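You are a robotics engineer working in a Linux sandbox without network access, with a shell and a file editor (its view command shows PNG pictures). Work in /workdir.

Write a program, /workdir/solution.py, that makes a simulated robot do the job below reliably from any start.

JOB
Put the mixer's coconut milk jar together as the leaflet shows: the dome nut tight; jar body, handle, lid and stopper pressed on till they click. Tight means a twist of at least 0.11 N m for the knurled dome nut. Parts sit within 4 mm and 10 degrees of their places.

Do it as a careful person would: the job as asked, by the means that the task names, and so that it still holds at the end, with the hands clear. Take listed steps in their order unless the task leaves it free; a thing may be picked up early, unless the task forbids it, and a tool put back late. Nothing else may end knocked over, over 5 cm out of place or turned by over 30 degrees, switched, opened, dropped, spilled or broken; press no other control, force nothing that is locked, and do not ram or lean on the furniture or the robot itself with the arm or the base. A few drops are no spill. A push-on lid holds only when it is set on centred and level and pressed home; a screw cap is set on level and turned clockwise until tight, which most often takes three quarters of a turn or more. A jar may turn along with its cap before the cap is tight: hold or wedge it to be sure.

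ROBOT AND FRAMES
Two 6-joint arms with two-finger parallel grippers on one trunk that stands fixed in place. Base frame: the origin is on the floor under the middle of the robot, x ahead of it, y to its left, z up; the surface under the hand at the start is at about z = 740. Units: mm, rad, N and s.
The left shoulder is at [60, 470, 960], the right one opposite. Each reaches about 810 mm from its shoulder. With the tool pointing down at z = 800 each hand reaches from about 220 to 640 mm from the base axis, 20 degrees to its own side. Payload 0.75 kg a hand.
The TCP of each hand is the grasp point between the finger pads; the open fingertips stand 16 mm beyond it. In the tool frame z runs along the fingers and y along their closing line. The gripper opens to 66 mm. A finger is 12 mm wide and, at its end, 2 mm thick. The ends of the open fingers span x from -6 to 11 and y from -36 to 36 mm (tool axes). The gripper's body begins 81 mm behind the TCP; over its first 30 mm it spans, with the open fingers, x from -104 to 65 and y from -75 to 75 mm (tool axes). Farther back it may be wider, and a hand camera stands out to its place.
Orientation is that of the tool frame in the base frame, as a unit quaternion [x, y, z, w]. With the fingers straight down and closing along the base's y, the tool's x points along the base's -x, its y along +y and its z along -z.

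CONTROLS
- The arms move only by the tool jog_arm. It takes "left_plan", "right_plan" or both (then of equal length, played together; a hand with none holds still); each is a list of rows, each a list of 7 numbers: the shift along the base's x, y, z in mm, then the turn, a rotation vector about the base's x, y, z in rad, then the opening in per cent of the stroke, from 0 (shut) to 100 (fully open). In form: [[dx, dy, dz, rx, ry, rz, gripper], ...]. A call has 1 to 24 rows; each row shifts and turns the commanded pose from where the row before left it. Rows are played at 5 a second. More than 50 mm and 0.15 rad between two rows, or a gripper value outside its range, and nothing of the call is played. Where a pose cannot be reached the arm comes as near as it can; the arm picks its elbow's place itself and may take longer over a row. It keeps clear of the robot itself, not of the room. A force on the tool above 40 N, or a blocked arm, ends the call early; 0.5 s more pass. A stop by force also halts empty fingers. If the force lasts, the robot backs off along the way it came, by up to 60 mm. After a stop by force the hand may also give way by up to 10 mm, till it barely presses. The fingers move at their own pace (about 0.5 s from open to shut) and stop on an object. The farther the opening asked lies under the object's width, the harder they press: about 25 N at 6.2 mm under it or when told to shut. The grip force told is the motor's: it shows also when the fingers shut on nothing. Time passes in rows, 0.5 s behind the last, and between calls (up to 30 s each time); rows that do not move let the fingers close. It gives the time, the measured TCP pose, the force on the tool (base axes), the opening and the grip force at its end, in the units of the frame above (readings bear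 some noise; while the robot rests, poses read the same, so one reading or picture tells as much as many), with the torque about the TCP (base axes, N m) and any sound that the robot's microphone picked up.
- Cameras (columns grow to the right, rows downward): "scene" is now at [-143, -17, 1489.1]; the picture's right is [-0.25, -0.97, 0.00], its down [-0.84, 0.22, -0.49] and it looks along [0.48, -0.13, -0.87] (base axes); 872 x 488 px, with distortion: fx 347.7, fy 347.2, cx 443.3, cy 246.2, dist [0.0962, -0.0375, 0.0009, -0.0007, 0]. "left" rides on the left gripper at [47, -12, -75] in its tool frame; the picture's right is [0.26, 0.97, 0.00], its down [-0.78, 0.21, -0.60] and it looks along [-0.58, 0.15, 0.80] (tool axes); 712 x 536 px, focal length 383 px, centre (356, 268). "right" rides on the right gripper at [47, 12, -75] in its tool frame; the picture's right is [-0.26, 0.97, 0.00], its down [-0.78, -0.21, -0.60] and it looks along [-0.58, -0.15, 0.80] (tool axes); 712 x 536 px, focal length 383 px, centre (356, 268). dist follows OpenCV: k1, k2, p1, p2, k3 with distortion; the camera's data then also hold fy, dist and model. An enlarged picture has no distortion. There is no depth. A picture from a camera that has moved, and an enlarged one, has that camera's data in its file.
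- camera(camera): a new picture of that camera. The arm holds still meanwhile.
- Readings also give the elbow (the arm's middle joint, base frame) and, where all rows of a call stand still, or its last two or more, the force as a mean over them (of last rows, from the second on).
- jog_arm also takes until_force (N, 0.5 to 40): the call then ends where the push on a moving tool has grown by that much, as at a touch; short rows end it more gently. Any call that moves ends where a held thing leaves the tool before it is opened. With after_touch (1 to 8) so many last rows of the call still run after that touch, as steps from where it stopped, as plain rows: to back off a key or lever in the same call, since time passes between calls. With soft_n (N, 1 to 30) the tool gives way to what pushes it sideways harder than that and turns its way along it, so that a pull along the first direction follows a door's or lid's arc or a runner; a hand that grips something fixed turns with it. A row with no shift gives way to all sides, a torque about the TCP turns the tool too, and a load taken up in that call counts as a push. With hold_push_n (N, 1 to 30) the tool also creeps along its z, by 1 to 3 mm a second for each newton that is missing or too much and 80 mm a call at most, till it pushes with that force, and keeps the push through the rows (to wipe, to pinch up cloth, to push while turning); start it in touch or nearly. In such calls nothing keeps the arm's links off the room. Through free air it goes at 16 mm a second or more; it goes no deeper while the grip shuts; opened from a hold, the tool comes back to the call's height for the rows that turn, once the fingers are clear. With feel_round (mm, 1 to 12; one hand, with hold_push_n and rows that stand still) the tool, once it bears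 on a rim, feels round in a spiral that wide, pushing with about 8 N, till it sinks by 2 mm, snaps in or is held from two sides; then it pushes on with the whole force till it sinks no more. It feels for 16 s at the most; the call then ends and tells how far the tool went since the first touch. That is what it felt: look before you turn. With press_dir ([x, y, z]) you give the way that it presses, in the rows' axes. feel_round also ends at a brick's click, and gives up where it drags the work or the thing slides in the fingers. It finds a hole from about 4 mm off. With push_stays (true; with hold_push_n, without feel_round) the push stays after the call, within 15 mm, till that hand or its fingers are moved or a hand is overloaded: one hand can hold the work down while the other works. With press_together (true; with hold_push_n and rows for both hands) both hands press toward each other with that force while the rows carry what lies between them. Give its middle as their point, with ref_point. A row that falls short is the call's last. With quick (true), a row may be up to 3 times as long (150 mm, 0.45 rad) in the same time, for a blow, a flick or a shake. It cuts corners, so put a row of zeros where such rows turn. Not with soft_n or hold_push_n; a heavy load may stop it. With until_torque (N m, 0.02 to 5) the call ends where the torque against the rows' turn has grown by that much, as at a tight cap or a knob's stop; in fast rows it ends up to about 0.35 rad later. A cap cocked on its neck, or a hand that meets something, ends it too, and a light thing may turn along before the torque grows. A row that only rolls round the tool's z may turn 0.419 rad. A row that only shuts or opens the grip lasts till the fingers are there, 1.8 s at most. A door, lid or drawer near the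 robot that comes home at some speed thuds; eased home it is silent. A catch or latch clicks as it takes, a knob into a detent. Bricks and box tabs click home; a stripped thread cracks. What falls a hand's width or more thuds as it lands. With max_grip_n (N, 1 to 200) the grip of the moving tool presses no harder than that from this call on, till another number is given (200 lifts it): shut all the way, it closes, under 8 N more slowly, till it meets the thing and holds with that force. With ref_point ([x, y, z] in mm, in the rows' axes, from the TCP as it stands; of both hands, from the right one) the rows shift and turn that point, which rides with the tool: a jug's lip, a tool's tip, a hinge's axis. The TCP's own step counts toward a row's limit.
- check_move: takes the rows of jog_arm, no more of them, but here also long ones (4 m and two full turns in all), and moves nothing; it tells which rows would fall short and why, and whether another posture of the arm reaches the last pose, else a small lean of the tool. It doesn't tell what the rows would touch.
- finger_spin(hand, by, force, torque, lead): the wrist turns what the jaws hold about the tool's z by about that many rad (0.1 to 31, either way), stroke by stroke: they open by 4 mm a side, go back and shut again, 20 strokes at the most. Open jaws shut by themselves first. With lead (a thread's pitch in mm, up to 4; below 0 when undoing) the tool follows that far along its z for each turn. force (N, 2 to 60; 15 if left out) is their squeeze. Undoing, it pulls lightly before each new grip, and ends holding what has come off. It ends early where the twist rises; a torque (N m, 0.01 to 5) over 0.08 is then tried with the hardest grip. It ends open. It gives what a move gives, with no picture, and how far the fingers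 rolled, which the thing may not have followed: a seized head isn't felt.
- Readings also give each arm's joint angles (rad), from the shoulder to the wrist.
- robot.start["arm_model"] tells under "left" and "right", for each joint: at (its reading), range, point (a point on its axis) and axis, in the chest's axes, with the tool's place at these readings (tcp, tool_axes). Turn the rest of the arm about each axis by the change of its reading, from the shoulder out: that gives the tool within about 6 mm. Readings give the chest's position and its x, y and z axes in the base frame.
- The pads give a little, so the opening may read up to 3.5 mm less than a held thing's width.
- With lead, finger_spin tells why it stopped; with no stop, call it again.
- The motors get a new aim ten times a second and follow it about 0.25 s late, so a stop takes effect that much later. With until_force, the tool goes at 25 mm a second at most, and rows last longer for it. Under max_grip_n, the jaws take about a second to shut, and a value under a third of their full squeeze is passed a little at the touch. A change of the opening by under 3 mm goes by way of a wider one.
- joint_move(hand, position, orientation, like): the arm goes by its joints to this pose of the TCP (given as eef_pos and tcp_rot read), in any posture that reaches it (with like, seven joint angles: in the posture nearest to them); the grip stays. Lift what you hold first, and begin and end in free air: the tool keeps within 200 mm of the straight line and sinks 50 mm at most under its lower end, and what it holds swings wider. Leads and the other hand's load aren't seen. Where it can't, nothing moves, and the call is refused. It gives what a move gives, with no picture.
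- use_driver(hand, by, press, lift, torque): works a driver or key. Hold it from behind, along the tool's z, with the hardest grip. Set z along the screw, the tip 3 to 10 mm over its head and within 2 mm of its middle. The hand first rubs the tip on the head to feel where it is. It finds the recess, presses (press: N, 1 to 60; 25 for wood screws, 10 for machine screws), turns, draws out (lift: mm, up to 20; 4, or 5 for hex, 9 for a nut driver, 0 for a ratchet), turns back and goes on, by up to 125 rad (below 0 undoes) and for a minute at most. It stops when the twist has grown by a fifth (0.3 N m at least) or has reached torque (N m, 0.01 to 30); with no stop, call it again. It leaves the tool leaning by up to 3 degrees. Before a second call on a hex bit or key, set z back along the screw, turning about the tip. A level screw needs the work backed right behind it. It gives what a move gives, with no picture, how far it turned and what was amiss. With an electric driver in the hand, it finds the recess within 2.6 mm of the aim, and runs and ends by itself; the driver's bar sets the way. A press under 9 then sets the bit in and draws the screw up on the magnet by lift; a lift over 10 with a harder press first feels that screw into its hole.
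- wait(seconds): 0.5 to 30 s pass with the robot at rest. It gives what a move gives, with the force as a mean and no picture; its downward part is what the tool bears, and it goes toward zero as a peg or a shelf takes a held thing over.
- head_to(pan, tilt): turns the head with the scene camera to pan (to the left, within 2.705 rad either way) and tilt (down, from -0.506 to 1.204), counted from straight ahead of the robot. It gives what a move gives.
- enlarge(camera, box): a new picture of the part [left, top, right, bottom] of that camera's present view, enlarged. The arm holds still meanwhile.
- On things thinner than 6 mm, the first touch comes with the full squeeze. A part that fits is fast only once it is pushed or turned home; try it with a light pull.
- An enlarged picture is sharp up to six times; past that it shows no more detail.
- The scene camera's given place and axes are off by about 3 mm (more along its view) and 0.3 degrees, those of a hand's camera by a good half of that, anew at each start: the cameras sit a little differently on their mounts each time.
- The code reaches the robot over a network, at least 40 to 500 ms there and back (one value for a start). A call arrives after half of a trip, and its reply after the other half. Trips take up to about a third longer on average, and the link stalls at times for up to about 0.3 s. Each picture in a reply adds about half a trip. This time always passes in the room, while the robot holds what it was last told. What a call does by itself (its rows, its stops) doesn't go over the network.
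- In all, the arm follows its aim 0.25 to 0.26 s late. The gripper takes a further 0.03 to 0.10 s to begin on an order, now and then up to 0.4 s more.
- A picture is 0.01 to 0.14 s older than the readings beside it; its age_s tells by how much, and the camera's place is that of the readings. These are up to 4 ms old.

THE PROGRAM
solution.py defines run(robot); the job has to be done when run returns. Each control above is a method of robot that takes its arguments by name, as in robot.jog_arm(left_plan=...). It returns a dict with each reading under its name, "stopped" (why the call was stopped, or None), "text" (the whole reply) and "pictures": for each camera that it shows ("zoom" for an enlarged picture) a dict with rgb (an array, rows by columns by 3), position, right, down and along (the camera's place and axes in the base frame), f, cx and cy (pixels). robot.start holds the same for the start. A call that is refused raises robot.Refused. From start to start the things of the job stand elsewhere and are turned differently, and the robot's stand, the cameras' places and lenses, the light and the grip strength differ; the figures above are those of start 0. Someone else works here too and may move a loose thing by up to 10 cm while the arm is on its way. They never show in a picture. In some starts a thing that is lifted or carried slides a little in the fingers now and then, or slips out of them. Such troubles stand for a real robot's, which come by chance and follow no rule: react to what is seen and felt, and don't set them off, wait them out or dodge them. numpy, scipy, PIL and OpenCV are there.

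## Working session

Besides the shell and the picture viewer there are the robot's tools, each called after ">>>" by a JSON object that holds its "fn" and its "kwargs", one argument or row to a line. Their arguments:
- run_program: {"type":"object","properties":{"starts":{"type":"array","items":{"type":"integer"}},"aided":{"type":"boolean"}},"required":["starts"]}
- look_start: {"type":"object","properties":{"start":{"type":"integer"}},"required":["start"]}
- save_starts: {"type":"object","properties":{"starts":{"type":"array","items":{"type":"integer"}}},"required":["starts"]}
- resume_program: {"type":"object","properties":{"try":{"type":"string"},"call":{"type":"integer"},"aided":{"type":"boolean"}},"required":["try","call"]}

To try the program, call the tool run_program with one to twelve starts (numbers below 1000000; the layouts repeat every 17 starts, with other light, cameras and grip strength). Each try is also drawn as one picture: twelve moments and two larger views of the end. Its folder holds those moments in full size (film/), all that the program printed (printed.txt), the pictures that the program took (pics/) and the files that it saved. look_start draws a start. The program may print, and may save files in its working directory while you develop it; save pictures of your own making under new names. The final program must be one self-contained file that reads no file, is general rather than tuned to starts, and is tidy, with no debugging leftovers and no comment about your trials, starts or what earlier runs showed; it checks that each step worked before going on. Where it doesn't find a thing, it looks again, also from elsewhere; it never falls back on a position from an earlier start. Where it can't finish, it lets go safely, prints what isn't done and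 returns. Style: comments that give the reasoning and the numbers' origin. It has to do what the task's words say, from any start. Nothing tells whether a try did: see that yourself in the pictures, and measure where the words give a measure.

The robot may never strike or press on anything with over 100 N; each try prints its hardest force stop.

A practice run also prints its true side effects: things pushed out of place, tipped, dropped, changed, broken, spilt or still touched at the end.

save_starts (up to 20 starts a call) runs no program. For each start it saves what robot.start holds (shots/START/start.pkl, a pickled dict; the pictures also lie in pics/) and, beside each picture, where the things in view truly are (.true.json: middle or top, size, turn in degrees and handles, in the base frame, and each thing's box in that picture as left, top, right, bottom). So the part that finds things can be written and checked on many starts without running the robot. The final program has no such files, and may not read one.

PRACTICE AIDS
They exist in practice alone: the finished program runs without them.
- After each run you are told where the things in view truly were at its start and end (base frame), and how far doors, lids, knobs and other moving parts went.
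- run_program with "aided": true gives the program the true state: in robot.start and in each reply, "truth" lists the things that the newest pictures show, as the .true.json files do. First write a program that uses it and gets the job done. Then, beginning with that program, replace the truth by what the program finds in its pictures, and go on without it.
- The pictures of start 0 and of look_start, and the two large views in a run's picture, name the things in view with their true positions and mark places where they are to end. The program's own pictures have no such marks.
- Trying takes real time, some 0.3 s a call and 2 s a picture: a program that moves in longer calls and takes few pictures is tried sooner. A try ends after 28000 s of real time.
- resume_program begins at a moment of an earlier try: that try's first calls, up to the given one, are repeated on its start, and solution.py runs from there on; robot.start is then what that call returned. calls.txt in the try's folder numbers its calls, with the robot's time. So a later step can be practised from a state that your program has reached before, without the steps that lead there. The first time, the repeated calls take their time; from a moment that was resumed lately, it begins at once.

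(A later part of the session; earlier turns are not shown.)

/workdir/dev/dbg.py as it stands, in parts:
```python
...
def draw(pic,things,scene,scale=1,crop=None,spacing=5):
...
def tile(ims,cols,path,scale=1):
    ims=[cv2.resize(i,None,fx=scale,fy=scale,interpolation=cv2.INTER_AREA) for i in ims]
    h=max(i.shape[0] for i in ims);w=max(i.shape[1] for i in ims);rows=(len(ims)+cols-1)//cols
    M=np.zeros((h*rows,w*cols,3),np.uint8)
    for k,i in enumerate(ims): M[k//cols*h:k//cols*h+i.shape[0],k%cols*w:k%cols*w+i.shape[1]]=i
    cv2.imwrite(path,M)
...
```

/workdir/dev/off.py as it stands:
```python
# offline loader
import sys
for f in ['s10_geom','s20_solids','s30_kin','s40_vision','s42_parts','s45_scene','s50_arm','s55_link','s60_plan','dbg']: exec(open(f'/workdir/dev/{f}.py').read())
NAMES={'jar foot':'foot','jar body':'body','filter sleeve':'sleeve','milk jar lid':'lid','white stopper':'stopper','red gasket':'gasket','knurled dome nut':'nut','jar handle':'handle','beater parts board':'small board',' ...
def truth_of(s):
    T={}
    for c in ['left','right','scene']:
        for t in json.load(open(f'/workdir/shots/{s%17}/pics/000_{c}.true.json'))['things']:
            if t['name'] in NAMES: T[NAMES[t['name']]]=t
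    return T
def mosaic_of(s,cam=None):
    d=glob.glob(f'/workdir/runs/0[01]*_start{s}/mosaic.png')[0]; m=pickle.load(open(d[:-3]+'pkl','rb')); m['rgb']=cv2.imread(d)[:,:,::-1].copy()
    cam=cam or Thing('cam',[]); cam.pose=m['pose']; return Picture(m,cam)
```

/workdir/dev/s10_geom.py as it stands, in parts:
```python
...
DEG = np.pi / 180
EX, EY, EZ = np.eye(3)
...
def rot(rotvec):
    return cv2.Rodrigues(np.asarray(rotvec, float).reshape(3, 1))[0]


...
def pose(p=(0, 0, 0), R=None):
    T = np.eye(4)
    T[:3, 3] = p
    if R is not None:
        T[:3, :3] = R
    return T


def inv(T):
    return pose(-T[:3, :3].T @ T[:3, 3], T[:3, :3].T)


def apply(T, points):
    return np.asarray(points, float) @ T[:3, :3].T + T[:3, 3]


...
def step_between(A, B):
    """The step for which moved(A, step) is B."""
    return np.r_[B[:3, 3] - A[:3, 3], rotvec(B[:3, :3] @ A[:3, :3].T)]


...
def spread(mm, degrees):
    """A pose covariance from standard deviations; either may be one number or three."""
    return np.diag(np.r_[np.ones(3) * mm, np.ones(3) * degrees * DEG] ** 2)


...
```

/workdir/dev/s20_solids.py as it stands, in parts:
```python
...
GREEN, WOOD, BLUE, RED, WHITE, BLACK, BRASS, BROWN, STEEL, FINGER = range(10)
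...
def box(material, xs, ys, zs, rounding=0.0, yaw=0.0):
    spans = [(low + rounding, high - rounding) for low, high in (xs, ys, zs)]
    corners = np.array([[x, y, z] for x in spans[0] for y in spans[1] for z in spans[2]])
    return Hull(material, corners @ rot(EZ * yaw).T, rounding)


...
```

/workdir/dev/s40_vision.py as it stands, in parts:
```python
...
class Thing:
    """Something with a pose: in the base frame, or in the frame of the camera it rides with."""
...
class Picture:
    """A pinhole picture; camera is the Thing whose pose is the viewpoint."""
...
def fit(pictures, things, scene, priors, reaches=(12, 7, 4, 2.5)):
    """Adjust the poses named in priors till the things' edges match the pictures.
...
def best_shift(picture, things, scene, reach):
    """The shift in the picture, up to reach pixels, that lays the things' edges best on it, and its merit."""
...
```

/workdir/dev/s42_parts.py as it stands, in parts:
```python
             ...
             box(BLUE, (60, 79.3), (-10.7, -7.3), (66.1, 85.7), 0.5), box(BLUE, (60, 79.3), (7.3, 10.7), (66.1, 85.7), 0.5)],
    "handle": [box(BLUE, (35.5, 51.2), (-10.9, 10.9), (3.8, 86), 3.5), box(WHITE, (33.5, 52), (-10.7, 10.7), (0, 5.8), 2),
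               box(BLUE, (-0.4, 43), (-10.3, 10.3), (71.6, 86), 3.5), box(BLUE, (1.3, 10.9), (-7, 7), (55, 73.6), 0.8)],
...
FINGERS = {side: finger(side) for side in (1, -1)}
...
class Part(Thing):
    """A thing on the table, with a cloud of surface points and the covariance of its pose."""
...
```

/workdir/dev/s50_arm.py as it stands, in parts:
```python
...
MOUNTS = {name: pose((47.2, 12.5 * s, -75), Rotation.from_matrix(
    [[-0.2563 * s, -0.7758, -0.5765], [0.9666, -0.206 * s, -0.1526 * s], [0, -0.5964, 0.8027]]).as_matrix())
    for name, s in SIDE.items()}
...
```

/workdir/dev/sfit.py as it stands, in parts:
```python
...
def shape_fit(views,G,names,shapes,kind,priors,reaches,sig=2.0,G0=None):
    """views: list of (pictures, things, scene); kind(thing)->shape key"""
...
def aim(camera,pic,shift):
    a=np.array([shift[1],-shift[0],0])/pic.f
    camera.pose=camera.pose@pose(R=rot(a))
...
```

View /workdir/pics/m.png

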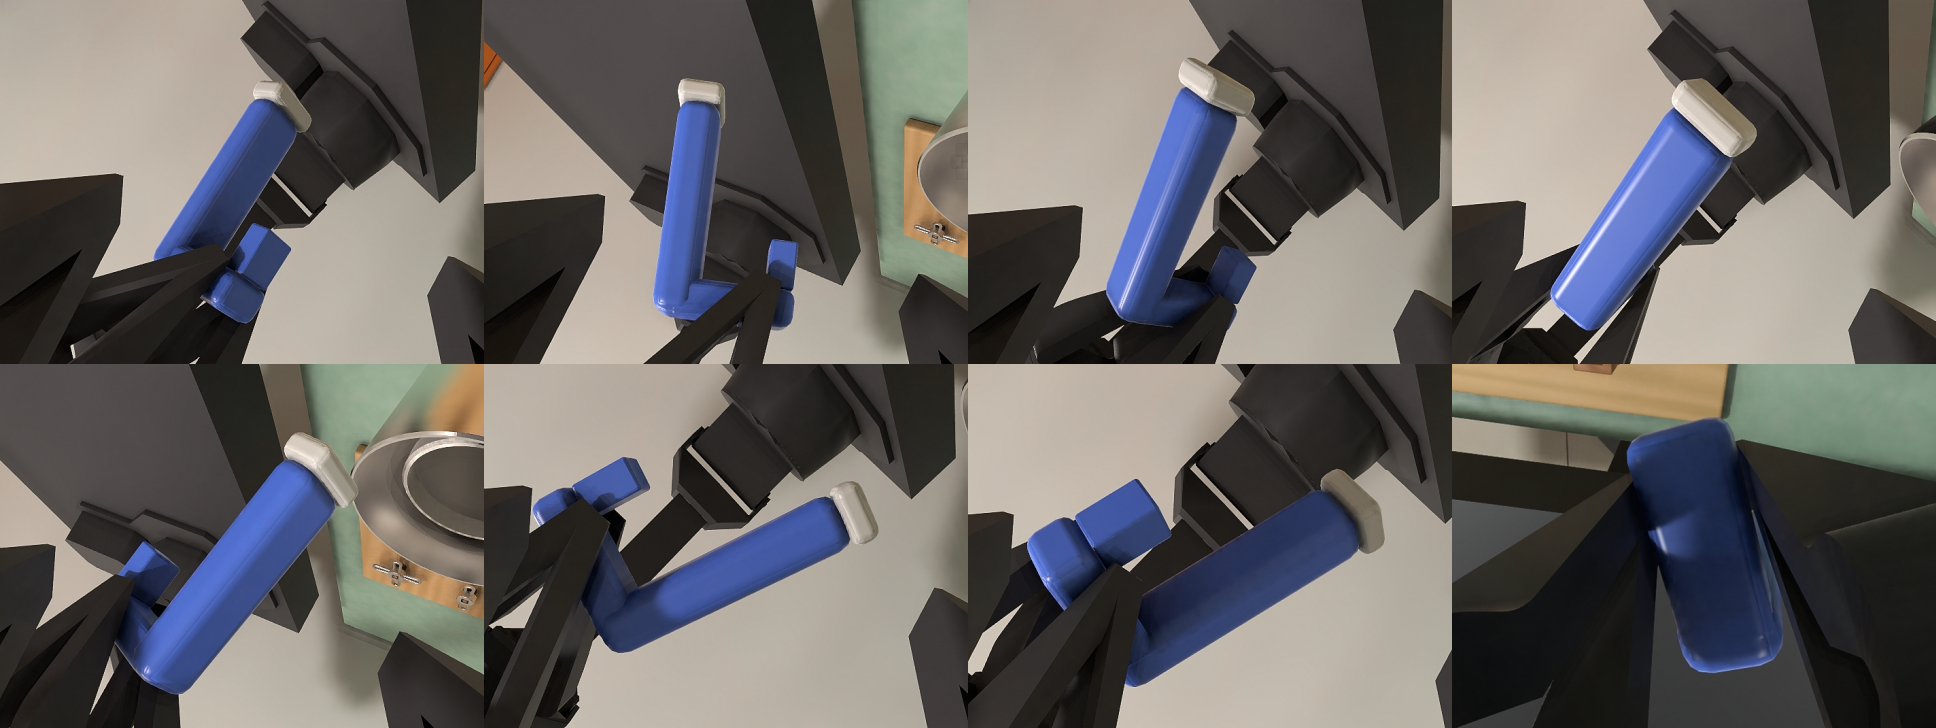

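```bash
cd /workdir/dev; cat > h2.py <<'E'
exec(open('/workdir/dev/off.py').read()); exec(open('/workdir/dev/sfit.py').read())
V=pickle.load(open('/workdir/runs/038_start31/views.pkl','rb'))
G=dict(bx0=35.5,bx1=51.2,by=10.9,bz0=5,bz1=86,br=3.5,cx0=33.5,cy=10.7,cz1=5.8,cr=2,gx0=-.4,gy=10.3,gz0=71.6,gr=3.5,px0=1.3,px1=10.9,py=7,pz0=55,pz1=72.5,pr=.8,cx1=52)
def shapes(G):
    g=type('g',(),G)
    return {'handle':[box(BLUE,(g.bx0,g.bx1),(-g.by,g.by),(g.bz0,g.bz1),g.br),box(WHITE,(g.cx0,g.cx1),(-g.cy,g.cy),(0,g.cz1),g.cr),box(BLUE,(g.gx0,45),(-g.gy,g.gy),(g.gz0,86),g.gr),box(BLUE,(g.px0,g.px1),(-g.py,g.py),(g.pz0,g.pz1),g.pr)],'f1':FINGERS[1],'f-1':FINGERS[-1]}
h=Thing('handle',shapes(G)['handle'],np.eye(4))
v=V[0]; inhand=inv(v['tool'])@v['part']; c=apply(inhand,[12,0,79]); inhand=pose(c-EZ*6)@pose(R=rot(EY*-8*DEG*np.sign(inhand[1,1])))@pose(-c)@inhand
print(inhand)
hand=Thing('hand',[],inv(inhand)); F=[Thing('f%d'%s,FINGERS[s],pose(EY*s*v['w']/2),hand) for s in(1,-1)]
views=[];pri={}
for v in V:
    if v['who']!='left': continue
    cam=Thing('c',[],inv(v['tool']@inhand)@v['cam']); p=Picture(v,cam); c0=cam.pose; res=[]
    L=[Thing('f%d'%s,FINGERS[s],inv(MOUNTS['left'])@pose(EY*s*33),cam) for s in(1,-1)]
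    for ax in (np.zeros(3),EX,-EX,EY,-EY):
        cam.pose=pose([30,0,50])@pose(R=rot(ax*7*DEG))@pose([-30,0,-50])@c0
        sh,_=best_shift(p,[h],[h]+F+L,130); aim(cam,p,sh)
        s,_=fit([p],[h],[h]+F+L,{cam:(cam.pose,spread(25,8))},(40,30,20,14,10,7,5,4)); res.append((s[h][0],cam.pose))
    s,cam.pose=max(res,key=lambda r:r[0]); print(np.array([r[0] for r in res]),cam.pose[:3,3])
    views.append(([p],[h]+F,[h]+F+L)); pri[cam]=(cam.pose,spread(20,8))
fit([v[0][0] for v in views],F,[h]+F,{hand:(hand.pose,spread(4,4))},(30,20,12,8,5)); print(inv(hand.pose))
views=[(a,[h],c) for a,b,c in views]
shape_fit(views,G,[k for k in G if k not in('cx1','pz1')],shapes,lambda t:t.name,pri,(10,7,5,4,3,3,3),sig=1.5)
tile([draw(v[0][0],[h]+F,v[2]) for v in views[:6]],3,'/workdir/pics/m.png',0.9)
E
OMP_NUM_THREADS=1 python3 h2.py
```

```text
[[ -0.94  -0.04   0.33 -10.29]
 [ -0.03   1.     0.03  -3.23]
 [ -0.33   0.02  -0.94  83.26]
 [  0.     0.     0.     1.  ]]
[0.67 0.7  0.67 0.68 0.7 ] [-136.21 -136.03   75.05]
[0.71 0.7  0.77 0.71 0.71] [  32.15 -175.54  118.02]
[0.71 0.69 0.69 0.69 0.69] [ 120.01 -165.65   -3.08]
[0.77 0.34 0.77 0.78 0.72] [186.35 -11.37 -43.54]
[0.48 0.67 0.73 0.47 0.66] [163.99 130.43  26.15]
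[0.65 0.64 0.65 0.65 0.61] [ 22.64 190.92  27.51]
[0.67 0.44 0.66 0.46 0.49] [-103.42  161.49   68.93]
[[ -0.93  -0.04   0.36 -11.19]
 [ -0.03   1.     0.02  -2.07]
 [ -0.36   0.01  -0.93  83.68]
 [  0.     0.     0.     1.  ]]
reach 10 rms 1.1762144612794534 w 773.1696166311185
reach 7 rms 0.8990335881027831 w 795.8934886293956
reach 5 rms 0.6920943836287127 w 790.6238071298669
reach 4 rms 0.5719212396789803 w 766.1307018921162
reach 3 rms 0.4599017868357991 w 714.1371027472462
reach 3 rms 0.43930589907863754 w 731.0191998744526
reach 3 rms 0.4169080925127209 w 735.6099093405126
bx0=35.86(0.43), bx1=51.47(0.40), by=10.72(0.19), bz0=5.61(0.78), bz1=86.15(0.42), br=4.45(0.54), cx0=34.15(0.58), cy=10.73(0.31), cz1=5.85(0.58), cr=1.53(0.92), gx0=-0.44(0.48), gy=9.89(0.60), gz0=72.23(0.49), gr=3.59(0.99), px0=0.65(0.47), px1=10.82(0.48), py=7.36(0.37), pz0=53.88(0.33), pr=0.47(0.83)
```

View /workdir/pics/m.png

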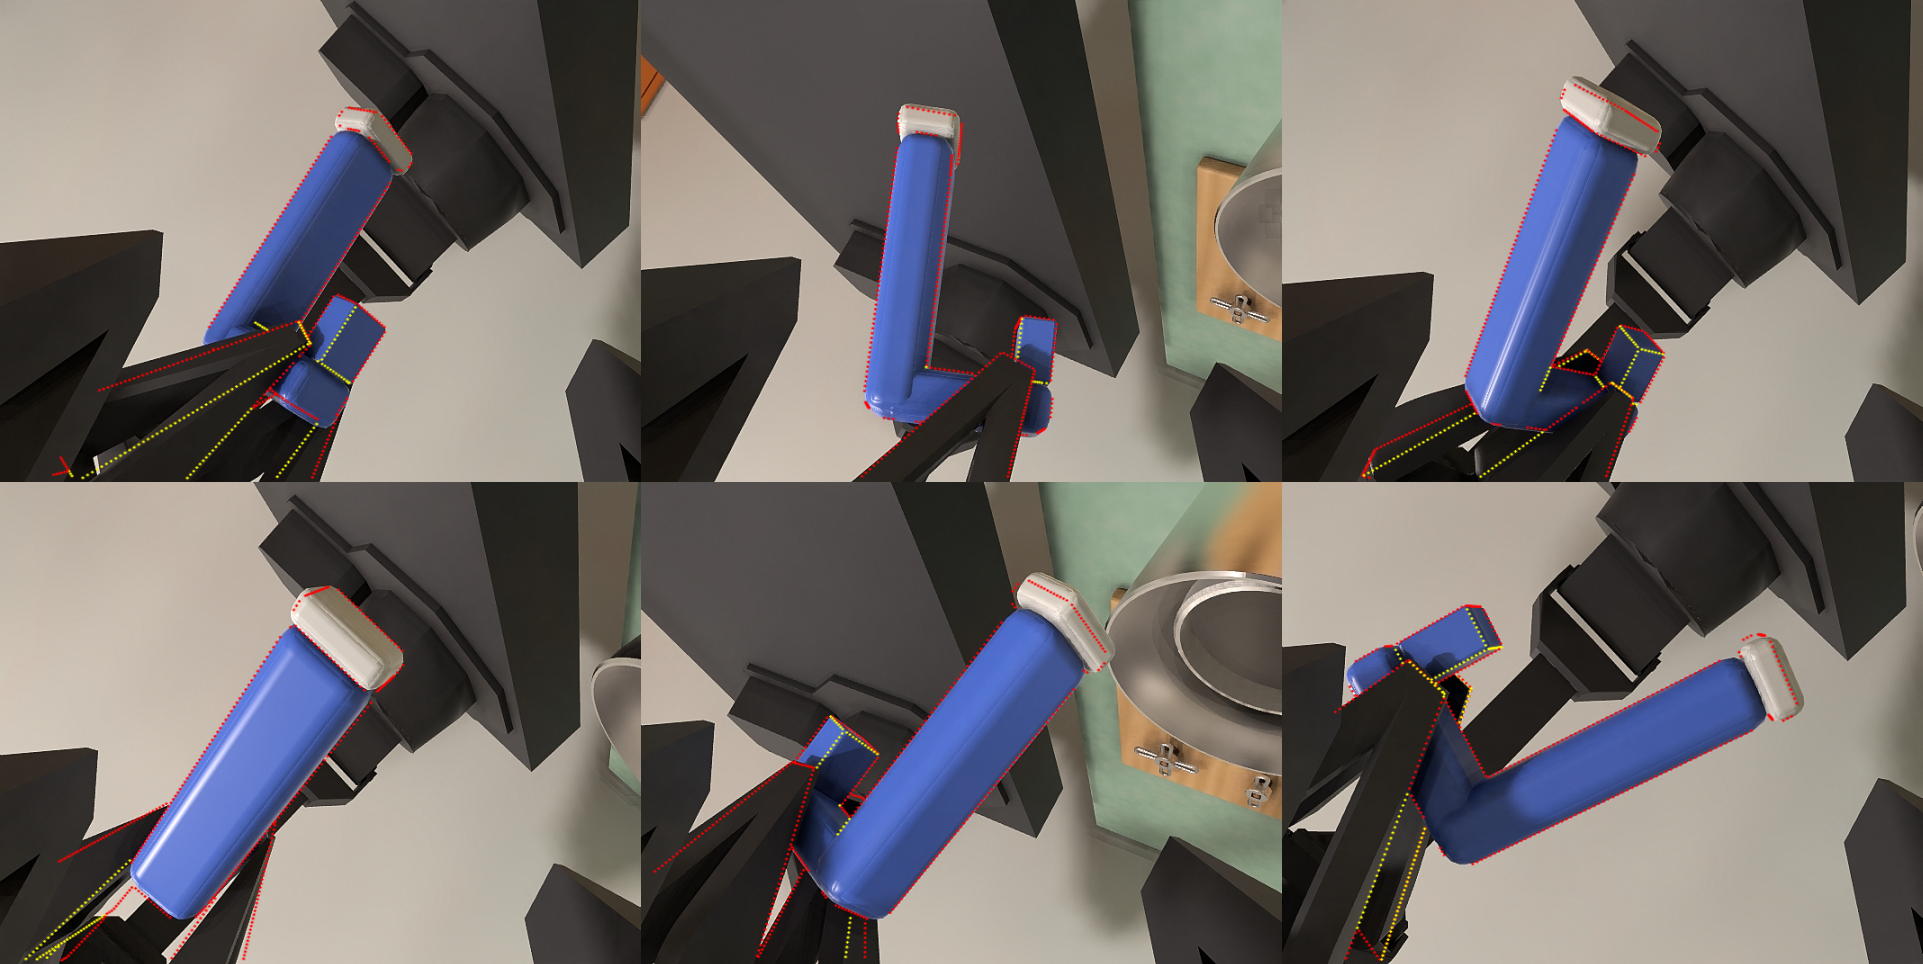

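```bash
cd /workdir/dev; python3 - <<'E'
s=open('s42_parts.py').read()
a=s.index('    "handle": [box'); b=s.index('    "lid":')
s=s[:a]+'''    "handle": [box(BLUE, (35.7, 51.2), (-10.6, 10.6), (7, 86), 4.4), box(WHITE, (34, 52), (-10.7, 10.7), (0, 7.7), 2),
               box(BLUE, (0, 45), (-9.8, 9.8), (72.4, 86), 3.6), box(BLUE, (1, 11), (-7.1, 7.1), (54.5, 73.6), 0.5)],
'''+s[b:]
open('s42_parts.py','w').write(s)
E
cat > h3.py <<'E'
exec(open('/workdir/dev/off.py').read())
V=pickle.load(open('/workdir/runs/038_start31/views.pkl','rb')); v=[v for v in V if v['who']=='right'][0]
U,_,Vt=np.linalg.svd([[-.93,-.04,.36],[-.03,1,.02],[-.36,.01,-.93]]); T=pose([-11.19,-2.07,83.68],U@Vt)
cam=Thing('c',[],inv(v['tool'])@v['cam']); p=Picture(v,cam); h=Part('handle'); h.pose=T
F=[Thing('f',FINGERS[s],pose(EY*s*v['w']/2)) for s in(1,-1)]
a=draw(p,[h]+F,[h]+F)
for start in (T,inv(v['tool'])@v['part']):
    h.pose=start; sh,sp=fit([p],[h],[h]+F,{h:(start,spread(4,6))},(40,30,20,12,8,5,4,3)); print(sh[h],apply(h.pose,[6,0,55])-apply(T,[6,0,55]),step_between(T,h.pose)[3:]/DEG,np.sqrt(np.diag(sp[h]))*[1,1,1,57,57,57])
tile([a,draw(p,[h]+F,[h]+F)],2,'/workdir/pics/m.png',1.1)
E
OMP_NUM_THREADS=1 python3 h3.py
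```

```text
(np.float64(0.760431130269392), np.float64(133.25)) [-0.5  -1.24  1.58] [ 3.1   1.31 -1.51] [2.48 0.92 0.43 0.64 1.7  0.4 ]
(np.float64(0.6318670463382946), np.float64(140.75)) [ 1.4  -0.62 -0.42] [ 1.95 10.02 -0.67] [2.72 2.62 0.53 1.8  2.55 0.87]
```

View /workdir/pics/m.png

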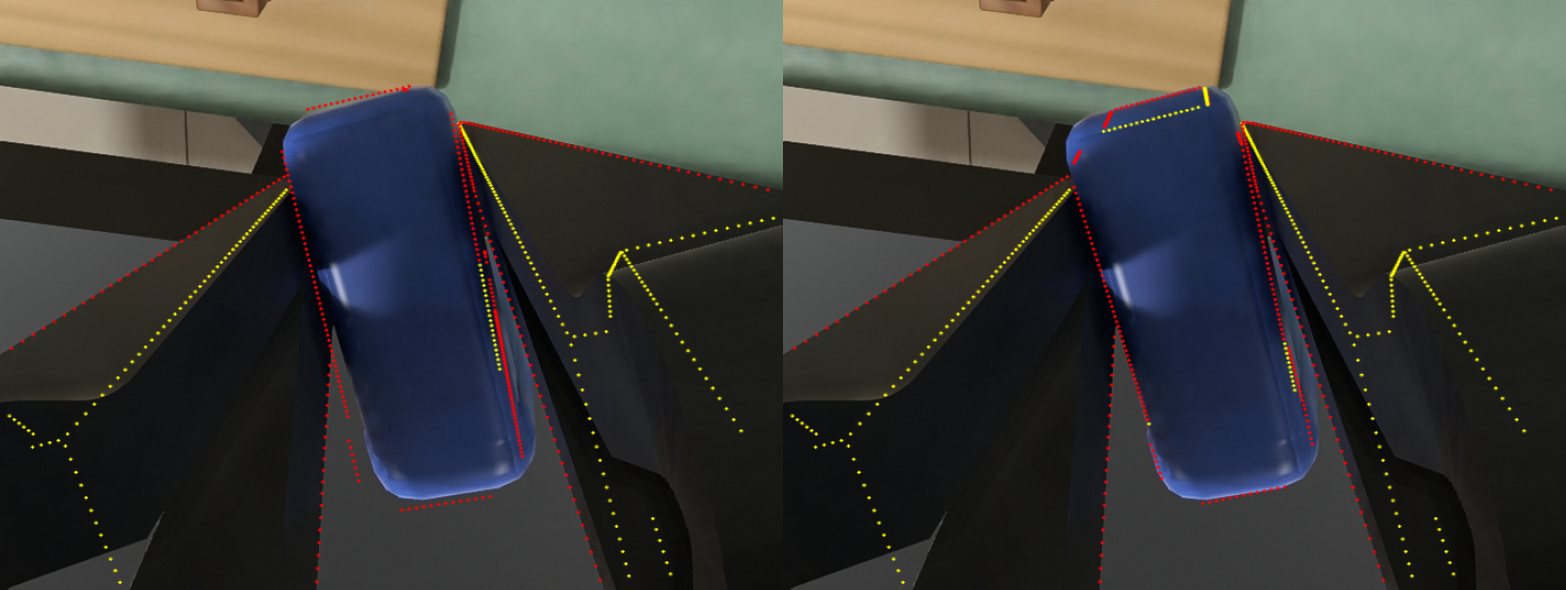

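```bash
cd /workdir/dev; cat x0.py | sed -n 1,200p | grep -v "^$" | tail -62; cat e12.py; grep -E "roll|more|TRUE" /workdir/runs/024*/printed.txt | head -40 | cut -c1-170
```

```text
    "goal: tool pose; point in tool frame"
    point=np.array([3,0,14.]) if point is None else point
    for k in range(n):
        p=apply(arm.tool,point); e=apply(goal,point)-p; turn=step_between(arm.tool,goal)[5]
        if norm(e[:2])<tol and abs(turn)<1.5*DEG: break
        if norm(e[:2])>3.5: arm.line(goal)
        else: arm.nudge(p,e,turn)
    e=apply(goal,point)-apply(arm.tool,point); print('  settle',k,e,err(arm,goal)[3:])
def rep(arm,r,tag=''):
    r=arm.link.reply
    t=r['text']; snd=[l.split('; the commanded')[0] for l in t.split('\n') if not any(l.startswith(k) for k in ('left_','right_','clock','chest','head','left joints allow','right joints allow'))]
    print(tag,'#%d'%RB.count(),'tool',arm.tool[:3,3],'F',arm.force,'T',arm.torque,'w %.1f g %.1f'%(arm.width,r[arm.name+'_gripper_force']),'t%.1f'%r['clock'],snd)
def grip_pose(at,azimuth,lean=0,depth=TIP,x=3):
    "tool pose in part frame: the pad's point at tool z=depth lies at `at`; tool x along -heading(azimuth)"
    R=ori(azimuth/DEG,lean/DEG); return pose(np.array(at)-R@np.array([x,0,depth]),R)
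def pick(L,sc,arm,part,G,width,zoomed=True,up=40):
    arm.opening=min(width+22,66)
    goal=lambda h: shifted(part.world()@G,EZ*h)
    travel(arm,goal(90)); look(L,sc,arm,tag='_far',watch=[part.name],seek=part,loud=True)
    arm.line(goal(25)); look(L,sc,arm,tag='_near',watch=[part.name],loud=True)
    settle(arm,goal(25),tol=1)
    arm.line(goal(0),pace=12); look(L,sc,arm,tag='_at',watch=[part.name]); print('  at',err(arm,goal(0)))
    if abs(err(arm,goal(0))[2])>1.5: arm.line(goal(0))
    settle(arm,goal(0),tol=.7)
    rep(arm,arm.grip(0),'shut')
    part.ride_with(arm.camera); part.spread=spread(1.5,3); arm.held=part
    rep(arm,arm.line(shifted(arm.tool,EZ*up),pace=15),'lift')
    look(L,sc,arm,part.cloud() if zoomed else None,tag='_held',watch=[part.name])
    print('  in hand',step_between(inv(G),inv(arm.tool)@part.world())*[1,1,1,57.3,57.3,57.3])
def tool_for(arm,T):
    return T@inv(arm.held.world())@arm.tool
def rel(sc,part): 
    T=inv(sc['foot'].world())@part.world(); print('  rel',T[:3,3],'tilt',T[:2,2]*57.3,'yaw %.1f'%(wrap(yaw_of(T),min(part.period,np.pi/2) or 1e-6)/DEG))
def seat(sc,part,h,near):
    "goal pose at height h over the foot's base, turned as near as may be to `near`"
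    F=sc['foot'].world(); d=yaw_of(near)-yaw_of(F)
    if part.period: d=np.round(d/(np.pi/2))*np.pi/2
    return F@pose([0,0,h],rot(EZ*d))
def bring(L,sc,arm,part,h,high=120,tol=.6):
    T=lambda z: seat(sc,part,z,part.world())
    if 740+high-part.world()[2,3]>5: arm.line(shifted(arm.tool,EZ*(740+high-part.world()[2,3])))
    travel(arm,tool_for(arm,T(high))); look(L,sc,arm,tag='_over',watch=['foot',part.name])
    arm.line(tool_for(arm,T(h)),pace=12);look(L,sc,arm,tag='_close',watch=['foot',part.name])
    pt=apply(inv(arm.tool),part.world()[:3,3])
    settle(arm,tool_for(arm,T(h)),pt,tol=tol)
def release(L,sc,arm,part,w,h,up=70):
    part.pose=seat(sc,part,h,part.world()); part.rides_with=None; part.ride_with(sc['foot']); arm.held=None; part.spread=spread(1,2)
    arm.follow([arm.q],free=False); rep(arm,arm.grip(w),'open')
    arm.line(shifted(arm.tool,EZ*up)); look(L,sc,arm,part.cloud(),tag='_after',watch=['foot',part.name]); rel(sc,part)
def truth(*names):
    t=RB.last.get('truth'); t=t['things'] if isinstance(t,dict) else t
    if t: print('  TRUE',' | '.join('%s %s y%s t%s'%(x['name'][-8:],x['centre'],x['yaw'],x['tilt']) for x in t if any(n in x['name'] for n in names) and 'board' not in x['name']))
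def height(sc,part): return (inv(sc['foot'].world())@part.world())[2,3]
def lower(L,sc,arm,part,h,pace=3,see=True):
    rep(arm,arm.line(tool_for(arm,seat(sc,part,h,part.world())),pace=pace,free=False),'down%d'%h)
    if see: look(L,sc,arm,tag='_d',watch=['foot',part.name])
    rel(sc,part); truth(part.name,'foot'); return height(sc,part)
def thread_on(L,sc,arm,part,h):
    for k in range(4):
        if lower(L,sc,arm,part,69)<75.5: break
        arm.line(tool_for(arm,seat(sc,part,90,part.world()))); arm.line(tool_for(arm,seat(sc,part,84,part.world()))); settle(arm,tool_for(arm,seat(sc,part,84,part.world())),apply(inv(arm.tool),part.world()[:3,3]),tol=.7)
    if h<66: lower(L,sc,arm,part,h-1,pace=5)
def main(rb):
    L=Link(rb); sc=Scene(); survey(L,sc); checkpoint('survey',(L,sc))
    arm=L.arms[0]; foot=sc['foot']
    for n,az,w,h in (('bush',None,25,33.5),('four-armed beater',135,24,42.6),('spacer',None,19,50.8),('two-armed beater',180,19,59)):
        part=sc[n]; print('=====',n)
        pick(L,sc,arm,part,grip_pose([0,0,0.5],45*DEG-yaw_of(part.pose) if az is None else az*DEG),w); bring(L,sc,arm,part,84,tol=.7)
        thread_on(L,sc,arm,part,h); release(L,sc,arm,part,w+14,h,up=110)
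    checkpoint('two',(L,sc))
  TRUE dome nut [281.0, -247.0, 803.0] y-24.0 t0
  TRUE jar foot [453.0, -75.0, 779.0] y-102.0 t0 | dome nut [453.0, -76.0, 827.0] y-24.0 t1
  TRUE jar foot [453.0, -76.0, 779.0] y-102.0 t0 | dome nut [453.0, -76.0, 823.0] y-24.0 t0
roll 4.67 #156 tool [447.79 -70.57 830.86] F [-5.3 -3.3  3.5] T [ 0.12 -0.3   0.09] w 23.7 g 29.1 t208.4 []
  TRUE jar foot [452.0, -77.0, 779.0] y-101.0 t0 | dome nut [452.0, -77.0, 822.0] y70.0 t0
roll 5.59 #165 tool [448.16 -69.4  829.71] F [5. 5. 6.] T [ 0.01 -0.08  0.08] w 24.0 g 28.8 t229.6 []
  TRUE jar foot [452.0, -77.0, 779.0] y-102.0 t0 | dome nut [452.0, -77.0, 821.0] y110.0 t0
roll 5.58 #175 tool [447.92 -70.   830.62] F [-5.1 -4.   2.6] T [ 0.08 -0.22  0.08] w 24.0 g 29.1 t252.8 []
  TRUE jar foot [452.0, -76.0, 779.0] y-101.0 t0 | dome nut [452.0, -76.0, 820.0] y149.0 t0
roll 5.58 #184 tool [447.81 -69.06 828.31] F [-3.6 -4.3  3.8] T [-0.05 -0.24  0.12] w 22.9 g 28.6 t273.3 []
  TRUE jar foot [452.0, -76.0, 779.0] y-102.0 t0 | dome nut [452.0, -76.0, 819.0] y-175.0 t0
roll 5.59 #193 tool [447.17 -69.96 827.09] F [-5.5 -5.1  3. ] T [ 0.  -0.4  0.1] w 22.6 g 29.2 t296.0 []
  TRUE jar foot [451.0, -76.0, 779.0] y-102.0 t0 | dome nut [451.0, -76.0, 819.0] y-137.0 t0
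roll 5.60 #203 tool [447.58 -70.36 825.75] F [-0.6 -1.3  3.6] T [ 0.   -0.37  0.1 ] w 22.5 g 28.8 t320.3 []
  TRUE jar foot [452.0, -76.0, 779.0] y-102.0 t0 | dome nut [452.0, -76.0, 818.0] y-96.0 t0
roll 5.59 #213 tool [442.74 -72.08 825.12] F [-5.4 -5.3  3.6] T [ 0.13 -0.14  0.21] w 22.5 g 29.0 t343.9 []
  TRUE jar foot [447.0, -78.0, 779.0] y-121.0 t0 | dome nut [447.0, -78.0, 817.0] y-52.0 t0
roll 5.59 #223 tool [441.05 -68.09 824.88] F [4.4 5.6 5.5] T [ 0.11 -0.05  0.25] w 22.5 g 29.2 t366.6 []
  TRUE jar foot [444.0, -75.0, 779.0] y-60.0 t0 | dome nut [444.0, -75.0, 817.0] y-3.0 t0
roll 5.59 #234 tool [442.79 -68.96 829.28] F [-4.9 -5.3  5.1] T [-0.04 -0.17  0.25] w 22.5 g 29.6 t389.0 []
  TRUE jar foot [444.0, -80.0, 779.0] y-9.0 t0 | dome nut [444.0, -80.0, 817.0] y46.0 t0
```

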